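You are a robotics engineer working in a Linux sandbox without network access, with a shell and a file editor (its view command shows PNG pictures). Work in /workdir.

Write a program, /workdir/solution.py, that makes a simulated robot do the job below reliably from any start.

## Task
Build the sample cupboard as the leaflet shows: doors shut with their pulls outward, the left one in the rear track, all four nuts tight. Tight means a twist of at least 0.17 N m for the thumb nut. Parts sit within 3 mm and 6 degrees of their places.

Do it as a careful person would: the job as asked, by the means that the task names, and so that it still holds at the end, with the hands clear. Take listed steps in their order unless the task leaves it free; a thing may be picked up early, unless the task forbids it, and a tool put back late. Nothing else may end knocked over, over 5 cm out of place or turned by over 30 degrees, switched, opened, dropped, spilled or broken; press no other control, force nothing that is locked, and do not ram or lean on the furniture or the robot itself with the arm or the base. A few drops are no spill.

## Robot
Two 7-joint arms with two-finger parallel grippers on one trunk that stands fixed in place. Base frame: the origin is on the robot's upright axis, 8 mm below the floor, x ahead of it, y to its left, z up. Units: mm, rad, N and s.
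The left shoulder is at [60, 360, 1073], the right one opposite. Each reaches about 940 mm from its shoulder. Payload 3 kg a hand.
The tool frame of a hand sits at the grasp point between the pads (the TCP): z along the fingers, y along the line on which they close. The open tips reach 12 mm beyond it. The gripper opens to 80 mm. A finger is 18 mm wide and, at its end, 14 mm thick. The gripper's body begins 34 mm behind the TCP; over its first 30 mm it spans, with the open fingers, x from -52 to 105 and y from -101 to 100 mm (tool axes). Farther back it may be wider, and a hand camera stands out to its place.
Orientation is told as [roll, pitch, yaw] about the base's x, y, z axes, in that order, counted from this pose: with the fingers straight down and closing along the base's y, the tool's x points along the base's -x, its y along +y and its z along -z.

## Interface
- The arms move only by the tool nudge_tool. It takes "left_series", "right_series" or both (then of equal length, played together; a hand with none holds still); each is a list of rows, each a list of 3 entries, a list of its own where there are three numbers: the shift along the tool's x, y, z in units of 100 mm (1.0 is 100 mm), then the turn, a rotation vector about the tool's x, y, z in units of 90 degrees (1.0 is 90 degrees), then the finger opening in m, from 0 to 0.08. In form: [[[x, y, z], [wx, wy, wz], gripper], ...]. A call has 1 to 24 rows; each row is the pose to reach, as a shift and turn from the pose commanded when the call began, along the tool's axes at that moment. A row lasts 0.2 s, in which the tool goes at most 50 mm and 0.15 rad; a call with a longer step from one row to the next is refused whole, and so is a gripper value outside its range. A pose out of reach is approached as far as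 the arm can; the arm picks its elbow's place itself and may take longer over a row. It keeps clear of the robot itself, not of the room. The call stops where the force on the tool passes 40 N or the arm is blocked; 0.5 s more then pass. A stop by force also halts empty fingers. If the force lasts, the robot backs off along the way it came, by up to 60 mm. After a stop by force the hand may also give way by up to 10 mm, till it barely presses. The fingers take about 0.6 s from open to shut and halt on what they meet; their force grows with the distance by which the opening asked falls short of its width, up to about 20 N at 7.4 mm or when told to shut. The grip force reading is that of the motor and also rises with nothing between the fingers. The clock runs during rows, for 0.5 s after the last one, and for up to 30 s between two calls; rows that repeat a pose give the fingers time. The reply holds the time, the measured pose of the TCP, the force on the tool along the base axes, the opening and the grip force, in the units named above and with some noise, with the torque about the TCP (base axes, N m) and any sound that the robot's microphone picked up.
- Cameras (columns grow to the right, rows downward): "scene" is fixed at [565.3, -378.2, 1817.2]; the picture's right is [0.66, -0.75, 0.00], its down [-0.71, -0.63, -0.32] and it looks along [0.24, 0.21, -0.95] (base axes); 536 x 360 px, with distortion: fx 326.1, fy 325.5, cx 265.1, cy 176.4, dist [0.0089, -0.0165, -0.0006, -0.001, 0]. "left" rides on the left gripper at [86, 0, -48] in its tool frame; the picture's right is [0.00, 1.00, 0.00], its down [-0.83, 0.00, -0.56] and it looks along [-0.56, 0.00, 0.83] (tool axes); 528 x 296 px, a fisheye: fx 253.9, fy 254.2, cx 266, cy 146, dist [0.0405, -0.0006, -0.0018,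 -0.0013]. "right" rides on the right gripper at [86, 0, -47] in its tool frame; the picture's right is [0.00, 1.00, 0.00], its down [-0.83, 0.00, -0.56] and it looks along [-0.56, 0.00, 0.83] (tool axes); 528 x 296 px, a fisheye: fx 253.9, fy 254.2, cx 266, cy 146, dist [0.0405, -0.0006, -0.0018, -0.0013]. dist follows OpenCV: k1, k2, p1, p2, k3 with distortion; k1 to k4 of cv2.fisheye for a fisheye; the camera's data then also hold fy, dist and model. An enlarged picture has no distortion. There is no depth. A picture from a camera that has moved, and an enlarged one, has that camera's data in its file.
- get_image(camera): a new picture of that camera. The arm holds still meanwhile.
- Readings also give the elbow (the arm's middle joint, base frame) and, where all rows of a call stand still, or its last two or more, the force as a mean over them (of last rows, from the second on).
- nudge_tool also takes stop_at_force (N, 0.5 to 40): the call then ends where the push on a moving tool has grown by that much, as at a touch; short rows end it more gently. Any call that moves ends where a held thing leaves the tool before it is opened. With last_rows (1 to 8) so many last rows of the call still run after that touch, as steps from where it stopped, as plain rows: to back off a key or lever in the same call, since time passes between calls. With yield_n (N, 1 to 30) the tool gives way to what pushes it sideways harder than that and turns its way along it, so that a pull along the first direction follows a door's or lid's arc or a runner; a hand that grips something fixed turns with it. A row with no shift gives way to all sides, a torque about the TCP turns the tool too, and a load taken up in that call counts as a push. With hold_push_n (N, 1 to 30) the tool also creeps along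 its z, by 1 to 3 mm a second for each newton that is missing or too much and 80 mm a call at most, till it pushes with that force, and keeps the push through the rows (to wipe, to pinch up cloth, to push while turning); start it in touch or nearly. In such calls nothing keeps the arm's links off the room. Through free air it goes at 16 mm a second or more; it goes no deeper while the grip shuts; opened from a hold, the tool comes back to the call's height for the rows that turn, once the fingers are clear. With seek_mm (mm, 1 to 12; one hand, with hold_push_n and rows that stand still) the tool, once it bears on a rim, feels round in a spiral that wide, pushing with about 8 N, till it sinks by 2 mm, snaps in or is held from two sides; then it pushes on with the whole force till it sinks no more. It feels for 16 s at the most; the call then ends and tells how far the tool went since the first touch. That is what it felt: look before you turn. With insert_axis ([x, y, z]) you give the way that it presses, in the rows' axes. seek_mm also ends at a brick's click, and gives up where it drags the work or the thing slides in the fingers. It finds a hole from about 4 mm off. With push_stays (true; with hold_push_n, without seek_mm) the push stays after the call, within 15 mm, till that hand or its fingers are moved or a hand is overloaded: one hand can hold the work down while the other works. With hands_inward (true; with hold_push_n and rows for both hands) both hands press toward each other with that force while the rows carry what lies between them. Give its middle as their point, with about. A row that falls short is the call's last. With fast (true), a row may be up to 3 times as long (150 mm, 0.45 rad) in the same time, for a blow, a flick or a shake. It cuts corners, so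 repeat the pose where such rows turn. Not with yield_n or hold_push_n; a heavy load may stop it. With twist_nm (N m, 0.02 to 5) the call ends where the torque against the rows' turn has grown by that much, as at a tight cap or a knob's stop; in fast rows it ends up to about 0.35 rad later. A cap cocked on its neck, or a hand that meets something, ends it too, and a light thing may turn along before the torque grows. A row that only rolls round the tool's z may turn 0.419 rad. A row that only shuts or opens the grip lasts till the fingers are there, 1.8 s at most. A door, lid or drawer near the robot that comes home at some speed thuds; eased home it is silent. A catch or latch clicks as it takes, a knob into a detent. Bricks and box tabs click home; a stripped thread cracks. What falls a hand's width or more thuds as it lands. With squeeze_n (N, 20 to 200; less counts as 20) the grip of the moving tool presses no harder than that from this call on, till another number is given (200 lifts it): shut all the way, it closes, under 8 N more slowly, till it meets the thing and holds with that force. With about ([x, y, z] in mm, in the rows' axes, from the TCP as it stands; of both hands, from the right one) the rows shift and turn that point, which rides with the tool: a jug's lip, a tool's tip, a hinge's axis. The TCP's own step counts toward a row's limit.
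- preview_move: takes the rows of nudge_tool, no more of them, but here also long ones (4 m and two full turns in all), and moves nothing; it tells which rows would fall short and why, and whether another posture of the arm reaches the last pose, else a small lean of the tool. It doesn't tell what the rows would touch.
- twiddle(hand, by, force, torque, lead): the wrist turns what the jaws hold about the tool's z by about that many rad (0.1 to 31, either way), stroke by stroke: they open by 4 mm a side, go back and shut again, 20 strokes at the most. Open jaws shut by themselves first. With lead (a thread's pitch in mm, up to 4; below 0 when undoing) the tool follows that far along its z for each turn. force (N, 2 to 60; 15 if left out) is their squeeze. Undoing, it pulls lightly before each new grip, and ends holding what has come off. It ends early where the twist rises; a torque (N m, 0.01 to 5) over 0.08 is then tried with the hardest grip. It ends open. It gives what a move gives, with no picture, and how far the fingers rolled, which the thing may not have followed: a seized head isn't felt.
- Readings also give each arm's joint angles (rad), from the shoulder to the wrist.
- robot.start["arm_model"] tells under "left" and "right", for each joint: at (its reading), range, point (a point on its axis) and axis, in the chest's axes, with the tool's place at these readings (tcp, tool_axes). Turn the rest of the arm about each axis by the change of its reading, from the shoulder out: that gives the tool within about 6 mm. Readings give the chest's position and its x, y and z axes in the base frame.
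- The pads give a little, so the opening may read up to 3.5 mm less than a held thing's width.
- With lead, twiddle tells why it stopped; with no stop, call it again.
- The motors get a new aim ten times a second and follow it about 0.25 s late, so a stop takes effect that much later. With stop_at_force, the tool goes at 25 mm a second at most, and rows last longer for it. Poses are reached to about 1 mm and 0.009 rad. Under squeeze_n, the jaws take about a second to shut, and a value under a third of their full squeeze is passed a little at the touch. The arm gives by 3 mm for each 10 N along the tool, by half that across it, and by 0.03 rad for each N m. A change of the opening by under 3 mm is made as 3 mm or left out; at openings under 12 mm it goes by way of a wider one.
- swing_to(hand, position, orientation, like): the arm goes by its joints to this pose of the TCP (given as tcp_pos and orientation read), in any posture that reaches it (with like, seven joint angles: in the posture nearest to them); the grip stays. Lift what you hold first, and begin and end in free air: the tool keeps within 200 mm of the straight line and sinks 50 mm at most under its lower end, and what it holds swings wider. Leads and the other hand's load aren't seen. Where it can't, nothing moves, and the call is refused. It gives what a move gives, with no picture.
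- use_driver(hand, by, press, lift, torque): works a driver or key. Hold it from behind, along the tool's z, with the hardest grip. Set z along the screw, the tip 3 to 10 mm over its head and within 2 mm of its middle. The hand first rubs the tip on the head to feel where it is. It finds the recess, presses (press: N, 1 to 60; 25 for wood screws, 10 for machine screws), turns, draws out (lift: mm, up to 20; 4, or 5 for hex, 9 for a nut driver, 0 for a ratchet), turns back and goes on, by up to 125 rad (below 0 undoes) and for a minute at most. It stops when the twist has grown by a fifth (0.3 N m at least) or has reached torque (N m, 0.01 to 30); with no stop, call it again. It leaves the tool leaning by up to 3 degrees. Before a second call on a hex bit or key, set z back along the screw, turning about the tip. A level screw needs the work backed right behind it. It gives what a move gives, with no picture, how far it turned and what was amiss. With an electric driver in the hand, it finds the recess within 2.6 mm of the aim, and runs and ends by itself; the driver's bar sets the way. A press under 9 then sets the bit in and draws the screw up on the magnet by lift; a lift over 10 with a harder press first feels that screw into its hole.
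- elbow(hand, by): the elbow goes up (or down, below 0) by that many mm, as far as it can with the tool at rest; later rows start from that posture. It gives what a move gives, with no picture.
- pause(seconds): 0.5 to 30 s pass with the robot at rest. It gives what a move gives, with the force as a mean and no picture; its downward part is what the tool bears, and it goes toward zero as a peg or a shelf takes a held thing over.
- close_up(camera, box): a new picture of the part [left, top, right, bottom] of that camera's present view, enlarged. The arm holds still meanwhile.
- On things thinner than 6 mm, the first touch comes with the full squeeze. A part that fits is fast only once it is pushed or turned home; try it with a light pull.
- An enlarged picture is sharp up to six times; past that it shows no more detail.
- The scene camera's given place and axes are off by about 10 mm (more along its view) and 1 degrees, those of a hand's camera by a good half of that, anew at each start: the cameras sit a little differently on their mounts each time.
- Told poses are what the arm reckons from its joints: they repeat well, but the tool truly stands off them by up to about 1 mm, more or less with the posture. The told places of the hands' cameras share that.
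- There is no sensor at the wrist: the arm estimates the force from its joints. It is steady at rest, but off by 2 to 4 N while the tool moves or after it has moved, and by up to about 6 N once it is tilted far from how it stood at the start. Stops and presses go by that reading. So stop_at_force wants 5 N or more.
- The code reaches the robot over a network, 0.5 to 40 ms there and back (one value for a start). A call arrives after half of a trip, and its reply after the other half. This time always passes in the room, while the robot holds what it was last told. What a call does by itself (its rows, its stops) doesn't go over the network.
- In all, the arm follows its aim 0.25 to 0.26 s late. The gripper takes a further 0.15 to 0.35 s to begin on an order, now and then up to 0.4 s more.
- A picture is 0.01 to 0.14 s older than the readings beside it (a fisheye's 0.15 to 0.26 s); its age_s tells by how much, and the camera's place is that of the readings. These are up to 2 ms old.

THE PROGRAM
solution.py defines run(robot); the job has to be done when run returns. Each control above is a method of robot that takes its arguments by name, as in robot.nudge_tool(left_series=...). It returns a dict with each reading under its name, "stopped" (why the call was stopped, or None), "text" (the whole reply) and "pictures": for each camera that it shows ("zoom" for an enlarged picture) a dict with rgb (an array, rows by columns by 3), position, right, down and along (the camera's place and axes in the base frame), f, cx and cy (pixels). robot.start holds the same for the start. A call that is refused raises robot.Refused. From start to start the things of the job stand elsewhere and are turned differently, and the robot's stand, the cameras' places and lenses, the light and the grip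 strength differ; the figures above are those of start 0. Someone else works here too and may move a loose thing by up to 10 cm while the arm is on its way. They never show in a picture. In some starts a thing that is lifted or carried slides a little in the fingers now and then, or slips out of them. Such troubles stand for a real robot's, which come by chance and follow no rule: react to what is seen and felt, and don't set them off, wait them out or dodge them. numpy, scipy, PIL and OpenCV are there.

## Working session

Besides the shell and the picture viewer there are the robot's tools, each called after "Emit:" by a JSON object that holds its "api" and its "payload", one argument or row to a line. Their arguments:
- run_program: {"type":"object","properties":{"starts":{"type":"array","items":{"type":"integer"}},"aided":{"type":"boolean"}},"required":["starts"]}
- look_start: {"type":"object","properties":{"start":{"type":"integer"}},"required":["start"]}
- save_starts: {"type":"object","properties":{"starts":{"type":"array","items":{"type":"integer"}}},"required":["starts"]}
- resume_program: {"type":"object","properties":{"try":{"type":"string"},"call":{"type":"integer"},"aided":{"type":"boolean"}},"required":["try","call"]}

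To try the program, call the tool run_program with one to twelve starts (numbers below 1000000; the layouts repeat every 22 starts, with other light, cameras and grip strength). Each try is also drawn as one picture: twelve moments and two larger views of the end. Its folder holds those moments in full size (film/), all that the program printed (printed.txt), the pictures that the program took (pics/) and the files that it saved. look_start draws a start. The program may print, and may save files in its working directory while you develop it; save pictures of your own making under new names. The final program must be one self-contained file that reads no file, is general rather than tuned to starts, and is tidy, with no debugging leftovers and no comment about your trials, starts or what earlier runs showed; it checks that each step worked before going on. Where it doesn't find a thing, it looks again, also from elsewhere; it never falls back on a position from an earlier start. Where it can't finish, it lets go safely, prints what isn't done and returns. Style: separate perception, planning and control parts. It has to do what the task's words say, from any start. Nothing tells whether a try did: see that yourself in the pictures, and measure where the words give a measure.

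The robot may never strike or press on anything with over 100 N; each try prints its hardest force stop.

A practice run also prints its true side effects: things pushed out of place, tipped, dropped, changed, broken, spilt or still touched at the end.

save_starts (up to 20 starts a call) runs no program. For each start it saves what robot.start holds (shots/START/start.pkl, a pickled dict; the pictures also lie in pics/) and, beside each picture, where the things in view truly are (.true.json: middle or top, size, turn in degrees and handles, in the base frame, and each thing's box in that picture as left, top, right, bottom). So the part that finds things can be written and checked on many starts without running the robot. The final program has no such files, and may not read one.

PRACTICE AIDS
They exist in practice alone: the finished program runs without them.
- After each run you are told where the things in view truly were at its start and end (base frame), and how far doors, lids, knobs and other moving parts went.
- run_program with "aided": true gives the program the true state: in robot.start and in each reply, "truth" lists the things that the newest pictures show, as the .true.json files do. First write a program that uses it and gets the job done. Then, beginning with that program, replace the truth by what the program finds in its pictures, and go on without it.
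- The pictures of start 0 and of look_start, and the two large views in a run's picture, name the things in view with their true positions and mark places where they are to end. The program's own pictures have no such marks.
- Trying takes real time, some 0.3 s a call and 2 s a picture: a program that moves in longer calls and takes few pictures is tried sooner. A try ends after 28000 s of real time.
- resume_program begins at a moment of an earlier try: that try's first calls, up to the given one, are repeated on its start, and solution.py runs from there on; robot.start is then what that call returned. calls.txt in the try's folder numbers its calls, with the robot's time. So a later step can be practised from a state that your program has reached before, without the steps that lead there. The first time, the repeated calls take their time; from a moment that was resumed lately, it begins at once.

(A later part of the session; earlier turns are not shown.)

```bash
cd /workdir && cat src/12_robot.py src/14_solids.py src/16_cupboard.py
```

```text
# ======================================================================
# The robot's shapes
# ======================================================================

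FINGER_TIP = 10.0       # how far the pads reach beyond the TCP
PAD_MIDDLE = 2.5
PAD_REAR = -5.3
WRIST_TO_TCP = 207.0
WRIST_OFFSET = 88.0
ELBOW_OFFSET = 82.5
UPPER_ARM_LENGTH = 316.0
FOREARM_LENGTH = 384.0

PALM = Shape("palm", [block(48, 203, (-66, -33.5)), block(64, 203, (-105, -60)), block((-53, 0), 90, (-100, -44))],
             rods=[(0, 0, 48, -WRIST_TO_TCP - 95, -70)])
CAMERA = Shape("camera", [block((20, 106), 64, (-95, -33.5))], rods=[(45, 45 * s, 24, -150, -100) for s in SIGNS])
# Seen from the wrist, the elbow lies towards -z and the other arm towards +y.
WRIST = Shape("wrist", rods=[(0, 0, 52, -135, 65)])
FOREARM = Shape("forearm", rods=[(0, 90, 42, -270, 40), (0, 45, 52, -330, -130), (0, 0, 62, -FOREARM_LENGTH - 60, -150)])
UPPER_ARM = Shape("upper arm", rods=[(0, 0, 90, 0, UPPER_ARM_LENGTH + 90)])


@cache
def fingers(gap):
    return Shape("fingers", [block(width, (s * (gap / 2 + inner), s * (gap / 2 + outer)), z) for s in SIGNS
                             for width, inner, outer, z in ((18, 0, 14, (PAD_REAR, FINGER_TIP)),
                                                            (20, 7, 21, (-14, -5)), (22, 7, 27, (-34, -14)))])


@cache
def finger_marks(gap):
    """The edges of the fingertips that the hand's own camera sees clearly."""
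    lines = [((9, 1, FINGER_TIP), (9, 13, FINGER_TIP)), ((9, 9.1, PAD_REAR), (9, 9.1, 9)),
             ((9, 14, PAD_REAR), (9, 14, 8)), ((-9, 0, PAD_REAR), (-9, 7, PAD_REAR)),
             ((9, 0, PAD_REAR), (9, 8, PAD_REAR))]
    return Shape("finger marks", [block(1, 1, (-60, -59))],
                 lines=[[(x, s * (gap / 2 + y), z) for x, y, z in line] for s in SIGNS for line in lines])


class Solids:
    """The solids of some bodies as rounded boxes, for measuring clearances."""

    def __init__(self, bodies):
        self.centres = np.concatenate([apply(b.pose, b.shape.solids.mean(1)) for b in bodies])
        self.axes = np.concatenate([np.broadcast_to(b.pose[:3, :3].T, (len(b.shape.solids), 3, 3)) for b in bodies])
        self.radii = np.concatenate([b.shape.rounding for b in bodies])
        sizes = np.concatenate([b.shape.solids[:, 1] - b.shape.solids[:, 0] for b in bodies])
        self.halves = sizes / 2 - self.radii[:, None]
        self.reach = (np.abs(self.axes) * self.halves[:, :, None]).sum(1) + self.radii[:, None]

    def nearest(self, chosen, points):
        """The point of each chosen box that is nearest to a point."""
        axes, centres, halves = self.axes[chosen], self.centres[chosen], self.halves[chosen]
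        local = np.einsum("nij,nj->ni", axes, points - centres).clip(-halves, halves)
        return centres + np.einsum("nij,ni->nj", axes, local)

    def clearance(self, other, enough=40.0):
        """The least gap to the other solids, below zero where they overlap, and enough at the most."""
        apart = np.abs(self.centres[:, None] - other.centres) - self.reach[:, None] - other.reach
        mine, theirs = np.nonzero((apart < enough).all(2))
        if not len(mine):
            return enough
        there = other.centres[theirs]
        for _ in range(3):
            here = self.nearest(mine, there)
            there = other.nearest(theirs, here)
        crossed = np.cross(self.axes[mine][:, :, None], other.axes[theirs][:, None]).reshape(-1, 9, 3)
        ways = np.concatenate([self.axes[mine], other.axes[theirs], crossed, (there - here)[:, None]], axis=1)
        ways = unit(ways + 1e-6 * UP)
        gaps = np.abs(np.einsum("nkj,nj->nk", ways, other.centres[theirs] - self.centres[mine]))
        for solids, chosen in ((self, mine), (other, theirs)):
            gaps -= (np.abs(ways @ solids.axes[chosen].transpose(0, 2, 1)) * solids.halves[chosen][:, None]).sum(2)
            gaps -= solids.radii[chosen][:, None]
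        return min(enough, gaps.max(1).min())


def clearance(bodies, others, enough=40.0):
    return Solids(bodies).clearance(Solids(others), enough) if bodies and others else enough


# ======================================================================
# The cupboard and the workplace
# ======================================================================


class Trouble(Exception):
    """A step didn't work out."""


class Dropped(Trouble):
    """The held part has left the fingers."""


@dataclass(eq=False)
class Seat:
    """A part's place on the base.

    depth is how far the part goes down in its close fit, and posts are the seats
    of the posts whose slots guide it. It goes down slide mm along its x from its
    place, and is let go drop mm over it.
    """
    name: str
    shape: Shape
    pose: np.ndarray
    depth: float
    posts: tuple = ()
    slide: float = 0.0
    drop: float = 0.0

    @property
    def hover(self):
        """The height, a little over the rods, at which the part waits to be measured."""
        return ROD_TIP + 12 - self.pose[2, 3]


CORNERS = ("rear left", "rear right", "front left", "front right")
POST_SEATS = [Seat(f"{name} post", POST, at(x + 0.3 * np.sign(x), y + 0.3 * np.sign(y), FLOOR), 14)
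              for name, (x, y) in zip(CORNERS, ROD_PLACES)]
BACK_SEAT = Seat("back panel", BACK, at(0, 55, FLOOR), POST_HEIGHT, tuple(POST_SEATS[:2]))
SIDE_SEATS = [Seat("left side panel", SIDE, at(-135, 0, FLOOR, np.pi / 2), POST_HEIGHT, tuple(POST_SEATS[::2])),
              Seat("right side panel", SIDE, at(135, 0, FLOOR, -np.pi / 2), POST_HEIGHT, tuple(POST_SEATS[1::2]))]
DIVIDER_SEAT = Seat("divider", DIVIDER, at(0, -0.8, FLOOR, np.pi / 2), 15)
SHELF_SEAT = Seat("shelf", SHELF, at(0, 0, FLOOR + 68.3), POST_HEIGHT - 68.3, drop=4.5)
DOOR_SEATS = [Seat("left door", DOOR, at(-57.8, -49.2, FLOOR), 20, slide=4),
              Seat("right door", DOOR, at(57.8, -60.8, FLOOR, np.pi), 20, slide=4)]
TOP_SEAT = Seat("top", TOP, at(0, 0, FLOOR + POST_HEIGHT), ROD_TIP - FLOOR - POST_HEIGHT)
NUT_SEATS = [Seat(f"{name} nut", NUT, at(x, y, FLOOR + POST_HEIGHT + 10), TOP_SEAT.depth - 10)
             for name, (x, y) in zip(CORNERS, ROD_PLACES)]
WALL_SEATS = [*POST_SEATS, BACK_SEAT, *SIDE_SEATS]
STEPS = [POST_SEATS, [BACK_SEAT], SIDE_SEATS, [DIVIDER_SEAT], [SHELF_SEAT],
         DOOR_SEATS[:1], DOOR_SEATS[1:], [TOP_SEAT], NUT_SEATS]

TABLE = Shape("table", [block((0, 900), (-2500, 0), (-40, -1))])
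WALL = Shape("wall", [block((-900, 900), (0, 100), (-700, 1200))])


class Scene:
    """What is known of the things on the table."""

    def __init__(self, base):
        self.base = base
        self.table = base.pose[2, 3]
        self.room = []          # the table and the wall at its left end
        self.fixtures = []      # things that are no part of the cupboard
        self.loose = []         # parts that are still to go in
        self.fitted = {}        # the part in each seat

    @property
    def cupboard(self):
        return [self.base, *self.fitted.values()]

    @property
    def things(self):
        return [*self.cupboard, *self.loose, *self.fixtures]

    @property
    def obstacles(self):
        return self.things + self.room

    @property
    def corner(self):
        """The table's front left corner, x pointing to its back."""
        return self.room[0].pose

    def edge_gap(self, body):
        """How far a body keeps from the table's front edge."""
        return apply(inverse(self.corner), body.corners)[:, 0].min()

    def spare(self, shape):
        return [part for part in self.loose if part.shape is shape]

    def move_cupboard(self, frame):
        """Takes note that the base, with all that is on it, stands at frame."""
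        shift = frame @ inverse(self.base.pose)
        for body in self.cupboard:
            body.pose = shift @ body.pose

    def place_of(self, seat):
        """The pose in which a part goes down into its seat."""
        place = self.base.pose @ seat.pose
        if not seat.posts:
            return place
        mouths = []
        for post in (self.fitted[post_seat] for post_seat in seat.posts):
            slots = [(10.4 * x, 10.4 * y, POST_HEIGHT) for x, y in ((1, 0), (0, 1), (-1, 0), (0, -1))]
            mouths.append(min(apply(inverse(place) @ post.pose, slots), key=lambda mouth: abs(mouth[0])))
        middle, run = np.mean(mouths, axis=0), mouths[1] - mouths[0]
        return place @ at(*middle[:2], yaw=np.arctan(run[1] / run[0]))
```

```bash
cd /workdir && cat build.py; cat src/00_head.py src/10_shapes.py
```

```text
"""python3 build.py [final | resume PKL]"""
import sys,glob,os
text=''.join(open(f).read() for f in sorted(glob.glob('/workdir/src/*.py')))
if sys.argv[1:2]==['final']:
    text=''.join(l for l in text.splitlines(True) if not l.rstrip().endswith('#DBG'))
else:
    text+='\n\nRESUME=%r\n'%(os.path.abspath(sys.argv[2]) if sys.argv[1:2]==['resume'] else None)+open('/workdir/dev/hooks.py').read()
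compile(text,'solution.py','exec'); open('/workdir/solution.py','w').write(text); print(len(text.splitlines()),'lines')
"""Builds the sample cupboard with two arms.

The file has five parts: geometry, the kit's shapes, perception, planning and
control; the job at its end ties them together. Units are mm, rad, N and s.
A pose is a 4 x 4 matrix; unless said otherwise it is given in the base frame.
"""
import itertools
from dataclasses import dataclass
from functools import cache, cached_property

import cv2
import numpy as np
from scipy.spatial import cKDTree
from scipy.spatial.transform import Rotation

# ======================================================================
# Geometry
# ======================================================================

UP = np.array([0.0, 0.0, 1.0])
SIDES = ("left", "right")
FINGERS_DOWN = np.diag([-1.0, 1.0, -1.0, 1.0])


def pose(shift=(0, 0, 0), turn=(0, 0, 0)):
    """The pose with this position and rotation vector."""
    out = np.eye(4)
    out[:3, :3] = cv2.Rodrigues(np.array(turn, float))[0]
    out[:3, 3] = shift
    return out


def at(x=0.0, y=0.0, z=0.0, yaw=0.0):
    return pose((x, y, z), (0, 0, yaw))


def raised(frame, height):
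    return at(z=height) @ frame


def inverse(frame):
    out = np.eye(4)
    out[:3, :3] = frame[:3, :3].T
    out[:3, 3] = -frame[:3, :3].T @ frame[:3, 3]
    return out


def apply(frame, points):
    return np.asarray(points, float) @ frame[:3, :3].T + frame[:3, 3]


def turn_of(frame):
    return Rotation.from_matrix(frame[:3, :3]).as_rotvec()


def yaw_of(frame):
    return np.arctan2(frame[1, 0], frame[0, 0])


def tilt_of(frame):
    return np.arccos(np.clip(frame[2, 2], -1, 1))


def upright(frame):
    return at(*frame[:3, 3], yaw=yaw_of(frame))


def wrap(angle, period=2 * np.pi):
    return (angle + period / 2) % period - period / 2


def unit(vectors):
    return vectors / (np.linalg.norm(vectors, axis=-1, keepdims=True) + 1e-12)


def step_between(start, end):
    """Shift and turn from one pose to another, along the first one's axes."""
    relative = inverse(start) @ end
    return np.r_[relative[:3, 3], turn_of(relative)]


def stepped(frame, step):
    return frame @ pose(step[:3], step[3:])


def distance(start, end):
    """How far two poses are apart: (mm, rad)."""
    step = step_between(start, end)
    return np.linalg.norm(step[:3]), np.linalg.norm(step[3:])


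def between(start, end, length, angle):
    """Poses on the straight way to end, no farther apart than length and angle."""
    step = step_between(start, end)
    count = int(max(1, np.ceil(np.linalg.norm(step[:3]) / length),
                    np.ceil(np.linalg.norm(step[3:]) / angle)))
    return [stepped(start, step * k / count) for k in range(1, count + 1)]


def without(things, *unwanted):
    return [thing for thing in things if thing not in unwanted]


def placed(frame, position):
    """The same orientation at another position."""
    return at(*(position - frame[:3, 3])) @ frame


def spun(frame, yaw):
    """The pose turned on the spot about the upright."""
    return placed(at(yaw=yaw) @ frame, frame[:3, 3])


# ======================================================================
# The kit's shapes
# ======================================================================


def span(value):
    """A (low, high) pair, or a width that is centred on zero."""
    return (-value / 2, value / 2) if np.isscalar(value) else tuple(sorted(value))


def block(x, y, z):
    return np.array([span(x), span(y), span(z)], float).T


def around(middle, width):
    return middle - width / 2, middle + width / 2


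class Shape:
    """Blocks and upright cylinders, with the edges that a camera sees of them.

    The origin is the middle of the foot. rods are (x, y, radius, low, high),
    rings are (centre, radius, axis) and lines are pairs of points on a face.
    """

    def __init__(self, name, blocks=(), rods=(), rings=(), lines=(), symmetry=2):
        self.name = name
        self.symmetry = symmetry
        self.blocks = np.array(blocks, float).reshape(-1, 2, 3)
        self.rods = np.array(rods, float).reshape(-1, 5)
        self.solids = np.array(list(self.blocks) + [
            block(around(x, 2 * r), around(y, 2 * r), (low, high)) for x, y, r, low, high in rods])
        self.low, self.high = self.solids[:, 0].min(0), self.solids[:, 1].max(0)
        self.middle = (self.low + self.high) / 2
        self.height = self.high[2]
        self.corners = np.array(list(itertools.product(*zip(self.low, self.high))))
        self.rounding = np.r_[np.zeros(len(self.blocks)), np.ptp(self.solids[len(self.blocks):], axis=1).min(1) / 2]
        self.rings, self.lines = rings, lines

    @cached_property
    def pieces(self):
        pieces = [edge for low, high in self.blocks for edge in self._block_edges(low, high)]
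        pieces += [self._line(*ends) for ends in self.lines]
        pieces += [arc for ring in self.rings for arc in self._ring(*ring)]
        return [piece for piece in pieces if len(piece[0])]

    @cached_property
    def edges(self):
        return self._joined(self.pieces)

    @staticmethod
    def _joined(pieces):
        numbers = [np.full(len(points), k) for k, (points, _) in enumerate(pieces)]
        return (np.concatenate([p for p, _ in pieces]), np.concatenate([t for _, t in pieces]),
                np.concatenate(numbers))

    @staticmethod
    def _line(start, end):
        start, end = np.array(start, float), np.array(end, float)
        length, tangent = np.linalg.norm(end - start), unit(end - start)
        along = np.linspace(1, length - 1, int(length - 0.9) if length > 3.5 else 0)
        return start + along[:, None] * tangent, np.tile(tangent, (len(along), 1))

    @staticmethod
    def _ring(centre, radius, axis):
        first, second = np.eye(3)[(axis + 1) % 3], np.eye(3)[(axis + 2) % 3]
        angles = np.linspace(0, 2 * np.pi, 4 * int(2 * radius + 0.1), endpoint=False)
        for arc in np.split(angles[:, None], 4):
            yield (np.array(centre) + radius * (np.cos(arc) * first + np.sin(arc) * second),
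                   np.cos(arc) * second - np.sin(arc) * first)

    def _block_edges(self, low, high):
        """The stretches of a block's edges that stick out of the whole shape."""
        for axis in range(3):
            others = [k for k in range(3) if k != axis]
            for corner in itertools.product(*[(low[k], high[k]) for k in others]):
                start, end = low.copy(), high.copy()
                start[others] = end[others] = corner
                points, tangents = self._line(start, end)
                filled = np.zeros(len(points), int)
                for signs in itertools.product((-0.2, 0.2), repeat=2):
                    probe = points[:, None].copy()
                    probe[:, 0, others] += signs
                    filled += ((probe > self.blocks[:, 0]) & (probe < self.blocks[:, 1])).all(2).any(1)
                yield points[filled == 1], tangents[filled == 1]

    def edges_from(self, eye):
        """Points, tangents and edge numbers, with the cylinders' outlines as seen from eye."""
        if not len(self.rods):
            return self.edges
        pieces = list(self.pieces)
        for x, y, radius, low, high in self.rods:
            towards = np.arctan2(eye[1] - y, eye[0] - x)
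            half = np.arccos(min(1.0, radius / (np.hypot(eye[0] - x, eye[1] - y) + 1e-9)))
            for angle in (towards - half, towards + half):
                u, v = x + radius * np.cos(angle), y + radius * np.sin(angle)
                pieces.append(self._line((u, v, low), (u, v, high)))
        return self._joined(pieces)

    def hides(self, points, eye, margin):
        """Which points the shape, grown by margin, hides from eye."""
        ray = eye - points
        ray[np.abs(ray) < 1e-9] = 1e-9

        def crossing(low, high, origin, way):
            a, b = (low - margin - origin) / way, (high + margin - origin) / way
            return np.maximum(np.minimum(a, b).max(-1), 0), np.minimum(np.maximum(a, b).min(-1), 1)

        hidden = np.zeros(len(points), bool)
        near = np.flatnonzero(np.less(*crossing(self.low, self.high, points, ray)))
        if not len(near):
            return hidden
        points, ray = points[near], ray[near]
        hit = np.less(*crossing(self.blocks[:, 0], self.blocks[:, 1], points[:, None], ray[:, None])).any(1)
        for x, y, radius, low, high in self.rods:
            enter, leave = crossing(low, high, points[:, 2:], ray[:, 2:])
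            offset, square = points[:, :2] - (x, y), (ray[:, :2] ** 2).sum(1)
            closest = np.clip(-(offset * ray[:, :2]).sum(1) / square, enter, leave)
            gap = np.linalg.norm(offset + closest[:, None] * ray[:, :2], axis=1)
            hit |= (enter < leave) & (gap < radius + margin)
        hidden[near] = hit
        return hidden


@dataclass(eq=False)
class Body:
    """A shape at a pose."""
    shape: Shape
    pose: np.ndarray

    @property
    def middle(self):
        return apply(self.pose, self.shape.middle)

    @property
    def corners(self):
        return apply(self.pose, self.shape.corners)


def fluted_panel(name, width, height, flutes, blocks=(), rings=(), symmetry=2):
    """A twin-wall panel; the mouths of its flutes show in its upper and lower edge."""
    pitch = (width - 1.25) / flutes
    lines = []
    for k, z in itertools.product(range(flutes), (0, height)):
        left, right = around((k - (flutes - 1) / 2) * pitch, pitch - 1.25)
        mouth = [(left, -2.75, z), (right, -2.75, z), (right, 2.75, z), (left, 2.75, z)]
        lines += list(zip(mouth, mouth[1:] + mouth[:1]))
    return Shape(name, [block(width, 8, (0, height)), *blocks], rings=rings, lines=lines, symmetry=symmetry)


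FLOOR = 15.0            # the base plate's upper face above the table
ROD_TIP = 169.0
ROD_PLACES = [(x, y) for y in (55.0, -55.0) for x in (-135.0, 135.0)]
POST_HEIGHT = 130.0
SIGNS = (-1, 1)

# The cupboard's front is towards -y; its left side, seen from there, towards -x.
BASE = Shape(
    "base",
    [block(299.7, 139.7, (3.7, FLOOR))]
    + [block(around(x, 9.7), around(y, 9.7), (FLOOR, FLOOR + 14)) for x, y in ROD_PLACES]
    + [block(241.8, around(y, 1.95), (FLOOR, FLOOR + 20)) for y in (-66.6, -55, -43.4)]
    + [block(around(6 * s, 1.95), (-43, 40.5), (FLOOR, FLOOR + 15)) for s in SIGNS]
    + [block(13.95, (40.5, 42.4), (FLOOR, FLOOR + 15))],
    rods=[(x, y, 2.95, FLOOR + 14, ROD_TIP - 1.5) for x, y in ROD_PLACES],
    rings=[((x, y, ROD_TIP - 0.3), 2.0, 2) for x, y in ROD_PLACES], symmetry=1)
POST = Shape(
    "corner post",
    [block((4.7 * a, 12.8 * a), (4.7 * b, 12.8 * b), (0, POST_HEIGHT)) for a in SIGNS for b in SIGNS]
    + [block((5.5 * s, 8 * s), 16, (0, POST_HEIGHT)) for s in SIGNS]
    + [block(16, (5.5 * s, 8 * s), (0, POST_HEIGHT)) for s in SIGNS], symmetry=4)
BACK = fluted_panel("back panel", 252.4, 129.4, 15)
SIDE = fluted_panel("side panel", 92.4, 129.4, 5, [block(59.8, (-16, -4), (61.3, 68.3))], symmetry=1)
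DIVIDER = fluted_panel("divider", 78, 68, 5)
DOOR = fluted_panel("door", 128, 126, 8, symmetry=1,
                    rings=[((-42, 4.1 * s, 63), r, 1) for s in SIGNS for r in (8.4, 11.5)])
SHELF = Shape("shelf", [block(258, 80, (0, 8))] + [block(199.6, (34.2 * s, 38.9 * s), (8, 24)) for s in SIGNS])
TOP = Shape(
    "top",
    [block(299.7, 139.7, (0, 10)), block(110, 13.2, (32.8, 45.8))]
    + [block(around(46 * s, 11.4), 11.4, (10, 32.8)) for s in SIGNS]
    + [block(236, around(y, 2), (-8, 0)) for y in (-68.4, -41.6)],
    rings=[((x, y, 10), 4.05, 2) for x, y in ROD_PLACES], symmetry=1)
NUT = Shape("thumb nut", rods=[(0, 0, 11.9, 4, 16), (0, 0, 8, 0, 4)],
            rings=[((0, 0, 16), 11.8, 2), ((0, 0, 16), 3.0, 2), ((0, 0, 4), 11.9, 2)], symmetry=0)
RACK_SLOTS = (-93, -31, 31, 93)
RACK = Shape("rack", [block(250, 216, (0, 8))]
             + [block(250, around(y + 9.8 * s, 9.8), (8, 30)) for y in RACK_SLOTS for s in SIGNS])
STAND = Shape("stand", [block(240, 47.6, (0, 12))])
LEAFLET = Shape("leaflet", [block(424, (0, 2), (0, 303))])

# The edges that tell a part's front from its back.
TELLTALES = {
    BASE: Shape("tracks", BASE.blocks[5:8]),
    SIDE: Shape("ledge", SIDE.blocks[1:]),
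    DOOR: Shape("pull", [block(1, 1, (62, 63))], rings=DOOR.rings),
    TOP: Shape("rail", TOP.blocks[4:5]),
}
HALF_TURN = at(yaw=np.pi)

# How the kit comes: each group's first member carries the others.
RACKED = [Body(RACK, at()), Body(DIVIDER, at(30, RACK_SLOTS[0], 9)), Body(BACK, at(0, RACK_SLOTS[3], 9))] + [
    Body(shape, at(x, y, 9)) for shape, x in ((SIDE, 80), (DOOR, -62)) for y in RACK_SLOTS[1:3]]
STANDING = [Body(STAND, at())] + [Body(POST, at(x, 0, 12)) for x in (-90, -30, 30, 90)]
LEANING_LEAFLET = Body(LEAFLET, pose((0, 0, 2), (-np.pi / 6, 0, 0)))
KIT = [RACKED, STANDING, [Body(SHELF, at())], [Body(TOP, at(z=14))]]
```

```bash
cd /workdir && cat src/20_vision.py
```

```text
# ======================================================================
# Perception: fitting the shapes' edges to pictures
# ======================================================================

DIRECTIONS = 8      # edges are sorted into so many directions
NARROWING = ((6, (2.5, 2.5, 1.8, 1.3, 1.0)), (4, (1.2, 0.9, 0.7, 0.6, 0.6)))    # pixels: reach, widths


def camera_pose(picture):
    axes = np.array([picture["right"], picture["down"], picture["along"]]).T
    return pose(picture["position"], Rotation.from_matrix(axes).as_rotvec())


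def unhidden(points, seen, eye, bodies, margin=0.8):
    """Narrows seen down to the points that none of the bodies hides from eye."""
    for body in bodies:
        into, left = inverse(body.pose), np.flatnonzero(seen)
        seen[left] = ~body.shape.hides(apply(into, points[left]), apply(into, eye), margin)
    return seen


@dataclass(eq=False)
class Offset:
    """How a camera truly stands against the pose that is told for it."""
    pose: np.ndarray


class View:
    """A pinhole picture, with the pose of its camera and the arms that may show in it."""

    def __init__(self, picture, offset, arms=()):
        self.offset = offset
        self.arms = list(arms)
        self.told = camera_pose(picture)
        self.focal = picture["f"]
        self.centre = np.array([picture["cx"], picture["cy"]]) - 0.3
        self.image = cv2.GaussianBlur(np.asarray(picture["rgb"], np.float32), (0, 0), 0.6)
        self.size = np.array(self.image.shape[1::-1])
        self.noise = max(0.35, float(np.median(np.linalg.norm(
            self.image[::3, 2:] - self.image[::3, :-2], axis=2))) / 2)

    @property
    def pose(self):
        return self.told @ self.offset.pose

    def project(self, points):
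        """Pixels and depths of points in the base frame."""
        local = apply(inverse(self.pose), points)
        depth = local[..., 2]
        return local[..., :2] / np.maximum(depth, 1.0)[..., None] * self.focal + self.centre, depth

    def holds(self, pixels, depth):
        return (depth > 10) & ((pixels > 3) & (pixels < self.size - 4)).all(-1)

    def sees(self, points, bodies=()):
        """Which points are in the picture with no arm and none of the bodies before them."""
        return unhidden(points, self.holds(*self.project(points)), self.pose[:3, 3], [*self.arms, *bodies])

    def sample(self, pixels):
        """The colours at an array of pixels."""
        grid = np.asarray(pixels, np.float32).reshape(len(pixels), -1, 2)
        if not grid.size:
            return np.zeros(np.shape(pixels)[:-1] + (3,))
        colours = cv2.remap(self.image, grid, None, cv2.INTER_CUBIC, borderMode=cv2.BORDER_REPLICATE)
        return colours.reshape(np.shape(pixels)[:-1] + (3,))

    def colours(self, points, bodies=()):
        """The colours of those points that are in sight."""
        return self.sample(self.project(points[self.sees(points, bodies)])[0])

    def on_plane(self, pixels, height):
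        """Where the pixels' rays meet a level plane."""
        camera = self.pose
        rays = np.c_[(pixels - self.centre) / self.focal, np.ones(len(pixels))] @ camera[:3, :3].T
        return camera[:2, 3] + rays[:, :2] * (camera[2, 3] - height) / np.maximum(-rays[:, 2:], 0.01)

    @cached_property
    def edges(self):
        """The picture's edge pixels and the angles of their normals."""
        dx, dy = cv2.Sobel(self.image, cv2.CV_32F, 1, 0), cv2.Sobel(self.image, cv2.CV_32F, 0, 1)
        xx, yy, xy = (dx * dx).sum(2), (dy * dy).sum(2), (dx * dy).sum(2)
        angle = 0.5 * np.arctan2(cv2.blur(2 * xy, (3, 3)), cv2.blur(xx - yy, (3, 3)))
        size, limit = np.sqrt(xx + yy), 8 * (1.5 + 2.5 * self.noise)
        rows, columns = np.nonzero(cv2.Canny(np.int16(size * np.cos(angle)), np.int16(size * np.sin(angle)),
                                             limit, 1.8 * limit, L2gradient=True))
        return np.c_[columns, rows], angle[rows, columns]

    @cached_property
    def edge_distances(self):
        return distance_maps(*self.edges, self.size)


def distance_maps(cells, angles, size):
    """For each direction, every cell's distance to the next edge whose normal points that way."""
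    maps = np.ones((DIRECTIONS, size[1], size[0]), np.uint8)
    for k, layer in enumerate(maps):
        columns, rows = cells[np.abs(wrap(angles - k * np.pi / DIRECTIONS, np.pi)) < 0.36].T
        layer[rows, columns] = 0
    return np.array([cv2.distanceTransform(layer, cv2.DIST_L2, 3).clip(0, 60) for layer in maps], np.float16)


def direction_of(normals):
    return np.round(np.arctan2(normals[:, 1], normals[:, 0]) * DIRECTIONS / np.pi).astype(int) % DIRECTIONS


class Outline:
    """The edge points of a body that a view should show."""

    def __init__(self, body, view, others=(), spacing=4.0):
        self.view = view
        eye = apply(inverse(body.pose), view.pose[:3, 3])
        local, tangents, numbers = body.shape.edges_from(eye)
        points = apply(body.pose, local)
        pixels, depth = view.project(points)
        run = view.project(apply(body.pose, local + tangents))[0] - pixels
        stride = np.linalg.norm(run, axis=1)
        keep = np.diff(np.floor(np.cumsum(stride.clip(0, spacing)) / spacing), prepend=-1) > 0
        keep &= view.holds(pixels, depth) & (stride * depth > 0.15 * view.focal)
        keep = np.flatnonzero(keep)
        keep = keep[~body.shape.hides(local[keep], eye, -0.1)]
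        keep = keep[view.sees(points[keep], others)]
        keep = keep[~self._crowded(pixels[keep], unit(run[keep]), numbers[keep], spacing)]
        self.points, self.pixels, self.numbers = points[keep], pixels[keep], numbers[keep]
        self.tangents = unit(run[keep])
        self.normals = self.tangents[:, ::-1] * (1, -1)
        self.scale = view.focal / depth[keep]
        self.count = np.bincount(self.numbers)[self.numbers]

    def __len__(self):
        return len(self.points)

    @staticmethod
    def _crowded(pixels, tangents, numbers, spacing):
        """Points whose edge runs too close beside another one to be told from it."""
        crowded = np.zeros(len(pixels), bool)
        if len(pixels):
            a, b = cKDTree(pixels).query_pairs(spacing, output_type="ndarray").T
            gap = np.abs(((pixels[a] - pixels[b]) * tangents[a, ::-1] * (1, -1)).sum(1))
            clash = (numbers[a] != numbers[b]) & (np.abs((tangents[a] * tangents[b]).sum(1)) > 0.95)
            clash &= (gap > 0.7) & (gap < 2.0)
            crowded[np.where(numbers[a] > numbers[b], a, b)[clash]] = True
        return crowded

    def motion(self, frame):
        """Pixel shift of each point for a small step of the body along and about frame's axes."""
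        camera = self.view.pose
        slope = (self.pixels - self.view.centre) / self.view.focal
        per_mm = (camera[:3, :2].T - slope[:, :, None] * camera[:3, 2]) * self.scale[:, None, None]
        per_mm = per_mm @ frame[:3, :3]
        return np.concatenate([per_mm, np.cross(apply(inverse(frame), self.points)[:, None], per_mm)], axis=2)

    def find_edges(self, reach):
        """Looks across each point for the nearest contrasts: sets offsets and strengths."""
        across = np.arange(-reach - 1, reach + 1.1, 0.5)
        line = self.pixels[:, None] + across[:, None] * self.normals[:, None]
        profile = sum(self.view.sample(line + k * self.tangents[:, None]) for k in (-1.3, 0, 1.3)) / 3
        slope = np.linalg.norm(profile[:, 2:] - profile[:, :-2], axis=2)
        before, here, after = slope[:, :-2], slope[:, 1:-1], slope[:, 2:]
        peaks = np.where((here > before) & (here >= after), here, 0)
        place = across[2:-2] + 0.25 * (after - before) / np.maximum(2 * here - before - after, 1e-6)
        best = np.argsort(-peaks, axis=1)[:, :4]
        peaks = np.take_along_axis(peaks, best, 1)
        self.offsets = np.where(peaks > 0, np.take_along_axis(place, best, 1), 0)
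        self.strengths = peaks ** 2 / (peaks ** 2 + (1.2 + 2.5 * self.view.noise) ** 2)
        self.strengths *= np.sqrt(np.minimum(1, 3 * peaks / (peaks[:, :1] + 1e-6)))
        self.variance = 0.3 ** 2 + self.count * (0.15 ** 2 + (0.1 * self.scale) ** 2) / 2

    def matches(self, shift, width):
        """With the points moved by shift pixels: the offsets to aim at and how sure each is."""
        width = np.hypot(width, 0.12 * self.scale)[:, None]
        fits = self.strengths * np.exp(-0.5 * ((self.offsets - shift[:, None]) / width) ** 2)
        sharp = fits ** 3
        return (sharp * self.offsets).sum(1) / (sharp.sum(1) + 1e-30), fits.max(1)


@dataclass
class Fit:
    """A measured pose, and the share of the expected edges that was found there."""
    pose: np.ndarray
    score: float = 0.0


def solve_matches(outlines, slopes, sigma, done, widths):
    """The step of the unknowns that lays the outlines on their edges.

    slopes tell how the unknowns move each point across its edge; sigma is their
    spread before the measurement, and done the step that was taken already.
    """
    step = np.zeros(len(sigma))
    for width in widths:
        matrix, pull = np.diag(sigma ** -2.0), -done / sigma ** 2
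        for outline, slope in zip(outlines, slopes):
            aim, sure = outline.matches(slope @ step, width)
            weighted = slope.T * (sure / (sure + 0.15) / outline.variance)
            matrix, pull = matrix + weighted @ slope, pull + weighted @ aim
        step = np.linalg.solve(matrix, pull)
    return step


def measured_outlines(body, views, others, reach):
    outlines = [Outline(body, view, others) for view in views]
    outlines = [outline for outline in outlines if len(outline)]
    for outline in outlines:
        outline.find_edges(reach)
    return outlines


def across(outline, frame):
    return np.einsum("nk,nkj->nj", outline.normals, outline.motion(frame))


def share_found(outlines, shifts):
    """The share of the outlines that lies on edges; a few short ones don't count in full."""
    found = sum((o.matches(shift, 0.9)[1] * o.count ** -0.5).sum() for o, shift in zip(outlines, shifts))
    return float(found / max(10.0, sum((o.count ** -0.5).sum() for o in outlines)))


def refine(body, views, sigma, pivot, others, done):
    """Lays a body that the step done brings within a few pixels of its place exactly on the edges."""
    fixed = inverse(pivot) @ body.pose
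    for reach, widths in NARROWING:
        frame = stepped(pivot, done)
        outlines = measured_outlines(Body(body.shape, frame @ fixed), views, others, reach)
        slopes = [across(outline, frame) for outline in outlines]
        step = solve_matches(outlines, slopes, sigma, done, widths)
        done = step_between(pivot, stepped(frame, step))
    return Fit(stepped(pivot, done) @ fixed, share_found(outlines, [slope @ step for slope in slopes]))


def likely_steps(body, views, sigma, pivot, others, count):
    """Steps within about 2.5 sigma that bring the body's outline near edges of its direction."""
    random = np.random.default_rng(0)
    outlines = [outline for outline in (Outline(body, view, others, 6.0) for view in views) if len(outline)]
    if not outlines:
        return []
    tables = []
    for outline in outlines:
        chance = outline.count ** -0.5
        chosen = random.choice(len(outline), min(len(outline), 240 // len(outlines)), False, chance / chance.sum())
        tables.append((outline.view, outline.pixels[chosen], outline.motion(pivot)[chosen],
                       direction_of(outline.normals[chosen])))
    motion = np.concatenate([table[2] for table in tables]).reshape(-1, 6)
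    metric = 2 * motion.T @ motion / len(motion)

    def rate(steps, width):
        total = 0
        for view, pixels, slope, directions in tables:
            moved = pixels[:, :, None] + slope @ steps.T + 0.5
            x, y = (moved[:, k].clip(0, view.size[k] - 1).astype(int) for k in (0, 1))
            total += (1 / (1 + (np.float32(view.edge_distances[directions[:, None], y, x]) / width) ** 2)).sum(0)
        return 2 * total / len(motion) - 0.004 * ((steps / sigma) ** 2).sum(1)

    def distinct(steps, rates, apart, number):
        kept = []
        while len(kept) < number and rates.max() > -np.inf:
            kept.append(steps[rates.argmax()])
            change = steps - kept[-1]
            rates = np.where(((change @ metric) * change).sum(1) < apart ** 2, -np.inf, rates)
        return np.array(kept)

    width = max(2.0, np.sqrt(np.diag(metric) @ sigma ** 2) / 5)
    steps = np.vstack([np.zeros(6), random.normal(size=(3000, 6)) * sigma * random.uniform(0.2, 1.4, (3000, 1))])
    for number in (24, 16, 10, 6):
        steps = distinct(steps, rate(steps, width), 1.5 * width, number)
        root = np.linalg.cholesky(np.linalg.inv(np.diag(sigma ** -2.0) * 4 + metric * 2 / width ** 2))
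        steps = np.vstack([steps, np.repeat(steps, 70, 0) + random.normal(size=(70 * len(steps), 6)) @ root.T])
        width = max(1.3, width / 1.8)
    return distinct(steps, rate(steps, width), 4.0, count)


def locate(body, views, sigma, others=(), pivot=None):
    """Measures the pose of a body that is known to about sigma, along and about pivot's axes."""
    pivot = body.pose if pivot is None else pivot
    sigma, others = np.array(sigma, float), without(others, body)
    fits = [refine(body, views, sigma, pivot, others, step)
            for step in likely_steps(body, views, sigma, pivot, others, 3)]
    return max(fits, key=lambda fit: fit.score, default=Fit(body.pose))


def adjust(sightings, freedom, others=()):
    """Moves bodies and camera offsets together till all outlines lie on their edges.

    sightings are (body, views); freedom gives the sigma of each body or offset that may move.
    """
    sigma = np.concatenate(list(freedom.values()), dtype=float)
    done = np.zeros(len(sigma))
    for reach, widths in NARROWING:
        outlines, slopes = [], []
        for body, views in sightings:
            for outline in measured_outlines(body, views, without(others, body), reach):
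                effects = {body: across(outline, body.pose), outline.view.offset: -across(outline, outline.view.pose)}
                outlines.append(outline)
                slopes.append(np.hstack([effects.get(thing, 0 * effects[body]) for thing in freedom]))
        step = solve_matches(outlines, slopes, sigma, done, widths)
        done = done + step
        for thing, part in zip(freedom, step.reshape(-1, 6)):
            thing.pose = stepped(thing.pose, part)
    return share_found(outlines, [slope @ step for slope in slopes])


def reconcile(sightings, freedom, others=()):
    """As adjust, for cameras that may be many pixels off: each view is first searched alone."""
    sigma = np.concatenate(list(freedom.values()), dtype=float)
    equations = []
    for body, views in sightings:
        for view in views:
            fit = locate(body, [view], (7, 7, 7, 0.012, 0.012, 0.02), others)
            outline = Outline(body, view, without(others, body))
            if fit.score > 0.4 and len(outline):
                effects = {body: outline.motion(body.pose), view.offset: -outline.motion(view.pose)}
                slope = np.dstack([effects.get(thing, 0 * effects[body]) for thing in freedom])
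                aim = view.project(apply(fit.pose @ inverse(body.pose), outline.points))[0] - outline.pixels
                equations.append((slope.reshape(-1, len(sigma)), aim.ravel()))
    step = np.zeros(len(sigma))
    for _ in range(8):
        matrix, pull = np.diag(sigma ** -2.0), np.zeros(len(sigma))
        for slope, aim in equations:
            weight = 6 / (len(aim) + ((slope @ step - aim) ** 2).sum())
            matrix, pull = matrix + weight * slope.T @ slope, pull + weight * slope.T @ aim
        step = np.linalg.solve(matrix, pull)
    for thing, part in zip(freedom, step.reshape(-1, 6)):
        thing.pose = stepped(thing.pose, part)
    return adjust(sightings, freedom, others)
```

```bash
cd /workdir && cat src/30_search.py
```

```text
# ======================================================================
# Perception: finding things on the table
# ======================================================================

CELL = 3.0
CHART_CORNER = np.array([240.0, -900.0])
CHART_SIZE = np.array([330, 600])
ON_TABLE = (4, 4, 0.2, 0.001, 0.001, 0.03)      # sigma of a thing that a chart has shown
SEEN = 0.5                                      # the least score of a thing that is there


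class Chart:
    """The edges of several views, laid on level planes above the table."""

    def __init__(self, views, table):
        self.views, self.table = views, table
        self.layer = cache(self._layer)

    def edges(self, height):
        """The edge points and their normals, were they all at this height."""
        points, normals = [], []
        for view in self.views:
            pixels, angles = view.edges
            here = view.on_plane(pixels, self.table + height)
            ahead = view.on_plane(pixels + np.c_[-np.sin(angles), np.cos(angles)], self.table + height)
            inside = ((here > CHART_CORNER) & (here < CHART_CORNER + CELL * (CHART_SIZE - 1))).all(1)
            points.append(here[inside])
            normals.append(unit((ahead - here)[inside, ::-1] * (1, -1)))
        return np.concatenate(points), np.concatenate(normals)

    def _layer(self, height):
        """For each direction and cell, how much nearer an edge is than usual thereabouts."""
        points, normals = self.edges(height)
        cells = np.round((points - CHART_CORNER) / CELL).astype(int)
        distances = np.float32(distance_maps(cells, np.arctan2(normals[:, 1], normals[:, 0]), CHART_SIZE))
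        return np.int16([near - 0.7 * cv2.blur(near, (15, 15)) for near in 100 / (1 + (distances / 1.3) ** 2)])

    def search(self, group, count, period=2 * np.pi):
        """The likeliest places of a group of bodies, by the level edges that show from above."""
        points, normals = level_edges(group)
        pad = int(np.linalg.norm(points[:, :2], axis=1).max() / CELL) + 2
        layers = {z: np.pad(self.layer(z), ((0, 0), (pad, pad), (pad, pad))) for z in set(points[:, 2])}
        width, length = CHART_SIZE
        best, yaws = np.zeros((length, width), np.int16), np.zeros((length, width))
        for yaw in np.linspace(0, period, int(period * pad / 2.5) + 1, endpoint=False):
            shifts = np.round(apply(at(yaw=yaw), points)[:, :2] / CELL).astype(int) + pad
            total = np.zeros_like(best)
            for (x, y), k, z in zip(shifts, direction_of(apply(at(yaw=yaw), normals)), points[:, 2]):
                total += layers[z][k, y:y + length, x:x + width]
            yaws[total > best] = yaw
            best = np.maximum(best, total)
        places = []
        for _ in range(count):
            y, x = np.unravel_index(best.argmax(), best.shape)
            places.append(at(*(CHART_CORNER + CELL * np.array([x, y])), self.table, yaws[y, x]))
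            cv2.circle(best, (int(x), int(y)), 5, 0, -1)
        return places

    def lines(self, angle, inside):
        """Offsets along a direction, and how long a stretch of edge crosses it at each."""
        points, normals = inside
        ahead, aside = np.array([np.cos(angle), np.sin(angle)]), np.array([-np.sin(angle), np.cos(angle)])
        points = points[np.abs(normals @ aside) < 0.15]
        offsets = np.arange(-1300.0, 1300.0, CELL)
        filled = np.histogram2d(points @ ahead, points @ aside, (offsets, offsets[::3]))[0] > 0
        return offsets[1:-1], 3 * CELL * (filled[1:] | filled[:-1]).sum(1)

    def table_corner(self, corners):
        """The table's front left corner, x pointing to its back; corners are those of things on it."""
        points, normals = self.edges(0)

        def fronts(angle):
            offsets, lengths = self.lines(angle, (points, normals))
            room = apply(at(yaw=-angle), corners)[:, 0].min() - offsets
            return offsets, lengths * ((room > 0) & (room < 200))

        angle = max(np.arange(-0.5, 0.5, 0.004), key=lambda angle: fronts(angle)[1].max())
        offsets, lengths = fronts(angle)
        nearest, leftmost = apply(at(yaw=-angle), corners)[:, 0].min(), apply(at(yaw=-angle), corners)[:, 1].max()
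        front = max(offsets[lengths > max(400, 0.7 * lengths.max())], default=nearest)
        behind = points @ (np.cos(angle), np.sin(angle)) > front
        offsets, lengths = self.lines(angle + np.pi / 2, (points[behind], normals[behind]))
        lengths = lengths * ((offsets > leftmost + 50) & (offsets < leftmost + 300))
        left = min(offsets[lengths > max(180, 0.7 * lengths.max())], default=leftmost + 100)
        return at(yaw=angle) @ at(front, left, self.table)


def level_edges(group):
    """About a hundred points on the group's level edges that show from above, with their normals."""
    points = np.concatenate([apply(body.pose, body.shape.edges[0]) for body in group])
    tangents = np.concatenate([body.shape.edges[1] @ body.pose[:3, :3].T for body in group])
    keep = (np.abs(tangents[:, 2]) < 0.05) & (points[:, 2] > 0.5)
    for body in group:
        into = inverse(body.pose)
        keep &= ~body.shape.hides(apply(into, points + UP), apply(into, 1e6 * UP), 0.1)
    points, tangents = points[keep], tangents[keep]
    points[:, 2] = 2 * np.round(points[:, 2] / 2)
    chosen = np.random.default_rng(0).permutation(len(points))[:140]
    return points[chosen], np.cross(tangents[chosen], UP)


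def best_views(body, views, count=2):
    """The views that show most of a body."""
    probes = apply(body.pose, (body.shape.corners + body.shape.middle) / 2)
    worth = {view: view.sees(probes).mean() ** 2 * view.focal / np.linalg.norm(view.pose[:3, 3] - body.middle)
             for view in views}
    return [view for view in sorted(views, key=worth.get, reverse=True)[:count] if worth[view] > 0]


def confirm(shape, frames, views, sigma=ON_TABLE, others=()):
    """Measures a shape near each of some poses; the best fit comes first."""
    bodies = [Body(shape, frame) for frame in frames]
    fits = [locate(body, best_views(body, views), sigma, others) for body in bodies]
    return sorted(fits, key=lambda fit: -fit.score)


def facing_evidence(body, views, others=()):
    """Above zero where the body's front is as supposed, below zero where it is turned round."""
    evidence = 0.0
    for sign, frame in ((1, body.pose), (-1, body.pose @ HALF_TURN)):
        for view in views:
            outline = Outline(Body(TELLTALES[body.shape], frame), view, without(others, body))
            if len(outline):
                outline.find_edges(4)
                into = inverse(frame)
                open_ = ~body.shape.hides(apply(into, outline.points), apply(into, view.pose[:3, 3]), -0.1)
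                found = outline.matches(np.zeros(len(outline)), 0.9)[1]
                evidence += sign * ((found - 0.35) * outline.count ** -0.5)[open_].sum()
    return evidence


def find_base(views, table):
    """The base, in views of a camera that isn't calibrated yet, over a table of about that height."""
    places = [place for level in (table - 20, table, table + 20)
              for place in Chart(views, level).search([Body(BASE, at())], 2)]
    fit = confirm(BASE, places + [place @ HALF_TURN for place in places], views, (6, 6, 8, 0.012, 0.012, 0.03))[0]
    return Body(BASE, upright(fit.pose)) if fit.score > SEEN else None


def find_group(chart, group, others=()):
    """The bodies of a group that comes together, or None where one of them isn't seen."""
    best, found = SEEN - 0.1, None
    for place in chart.search(group, 3):
        bodies = [Body(body.shape, place @ body.pose) for body in group]
        fits = [confirm(body.shape, [body.pose], chart.views, ON_TABLE, without([*bodies, *others], body))[0]
                for body in bodies]
        shift = at(*np.median([(fit.pose - body.pose)[:3, 3] for fit, body in zip(fits, bodies)], axis=0))
        for fit, body in zip(fits, bodies):
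            body.pose = fit.pose if distance(fit.pose, shift @ body.pose)[0] < 8 else shift @ body.pose
        scores = [fit.score for fit in fits]
        if (np.mean(scores) + min(scores)) / 2 > best:
            best, found = (np.mean(scores) + min(scores)) / 2, bodies
    return found


def find_leaflet(views, shelf, corner, others):
    """The leaflet, which leans behind the shelf."""
    behind = placed(corner @ at(yaw=-np.pi / 2), shelf.pose[:3, 3]) @ at(y=100)
    fits = [locate(Body(LEAFLET, foot @ LEANING_LEAFLET.pose), views, (45, 30, 1, 0.003, 0.001, 0.07), others, foot)
            for foot in (behind @ at(x=x) for x in (-120, 0, 120))]
    fit = max(fits, key=lambda fit: fit.score)
    return Body(LEAFLET, fit.pose) if fit.score > SEEN else None


def find_nuts(chart, count, others):
    """Up to so many nuts on the table, apart from the other bodies."""
    nuts = []
    for fit in confirm(NUT, chart.search([Body(NUT, at())], 16, 0), chart.views, (3, 3, 0.1, 1e-3, 1e-3, 1e-3), others):
        nut = Body(NUT, fit.pose)
        if len(nuts) < count and fit.score > SEEN and clearance([nut], [*nuts, *others]) > -2:
            nuts.append(nut)
    return nuts


def take_stock(scene, tiles, far_views):
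    """Adds to the scene what it lacks and the views show; tells whether the kit is complete then."""
    chart = Chart(tiles, scene.table)
    for group in KIT:
        if not any(thing.shape is group[0].shape for thing in scene.things):
            for body in find_group(chart, group, scene.things) or ():
                (scene.fixtures if body.shape in (RACK, STAND) else scene.loose).append(body)
    corner = chart.table_corner(np.concatenate([thing.corners for thing in scene.things]))
    if scene.spare(SHELF) and not any(thing.shape is LEAFLET for thing in scene.fixtures):
        scene.fixtures += filter(None, [find_leaflet(far_views, scene.spare(SHELF)[0], corner, scene.things)])
    scene.loose += find_nuts(chart, len(NUT_SEATS) - len(scene.spare(NUT)), scene.things)
    corner = chart.table_corner(np.concatenate([thing.corners for thing in scene.things]))
    scene.room = [Body(TABLE, corner), Body(WALL, corner)]
    return len(scene.loose) == sum(map(len, STEPS))


def measure_held(scene, part, tool, posts, views, offsets):
    """Measures a held part, the cupboard and some of its posts in the same views."""
    base = scene.base
    fit = locate(base, views, (1.5, 1.5, 0.7, 0.001, 0.001, 0.008), scene.things)
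    dbg("  base", round(fit.score, 2), step_between(base.pose, fit.pose) * K6)  #DBG
    if fit.score < SEEN - 0.1:
        raise Trouble("the cupboard isn't where it was")
    scene.move_cupboard(upright(fit.pose))
    fit = locate(part, views, (2, 1.2, 2.5, 0.015, 0.04, 0.015), scene.things, tool)
    if fit.score < SEEN - 0.1:
        raise Trouble(f"the {part.shape.name} isn't seen in the hand")
    part.pose, before = fit.pose, base.pose
    freedom = {base: (1, 1, 1, 0.001, 0.001, 0.005), part: (1.5, 1.5, 1.5, 0.01, 0.01, 0.02),
               **{post: (0.5, 0.5, 0.3, 0.003, 0.003, 0.05) for post in posts},
               **{offset: (0.4, 0.4, 0.4, 0.0015, 0.0015, 0.0015) for offset in offsets}}
    score = adjust([(body, views) for body in (base, part, *posts)], freedom, scene.things)
    dbg("  adjusted", round(fit.score, 2), round(score, 2), step_between(before, base.pose) * K6)  #DBG
    return score
```

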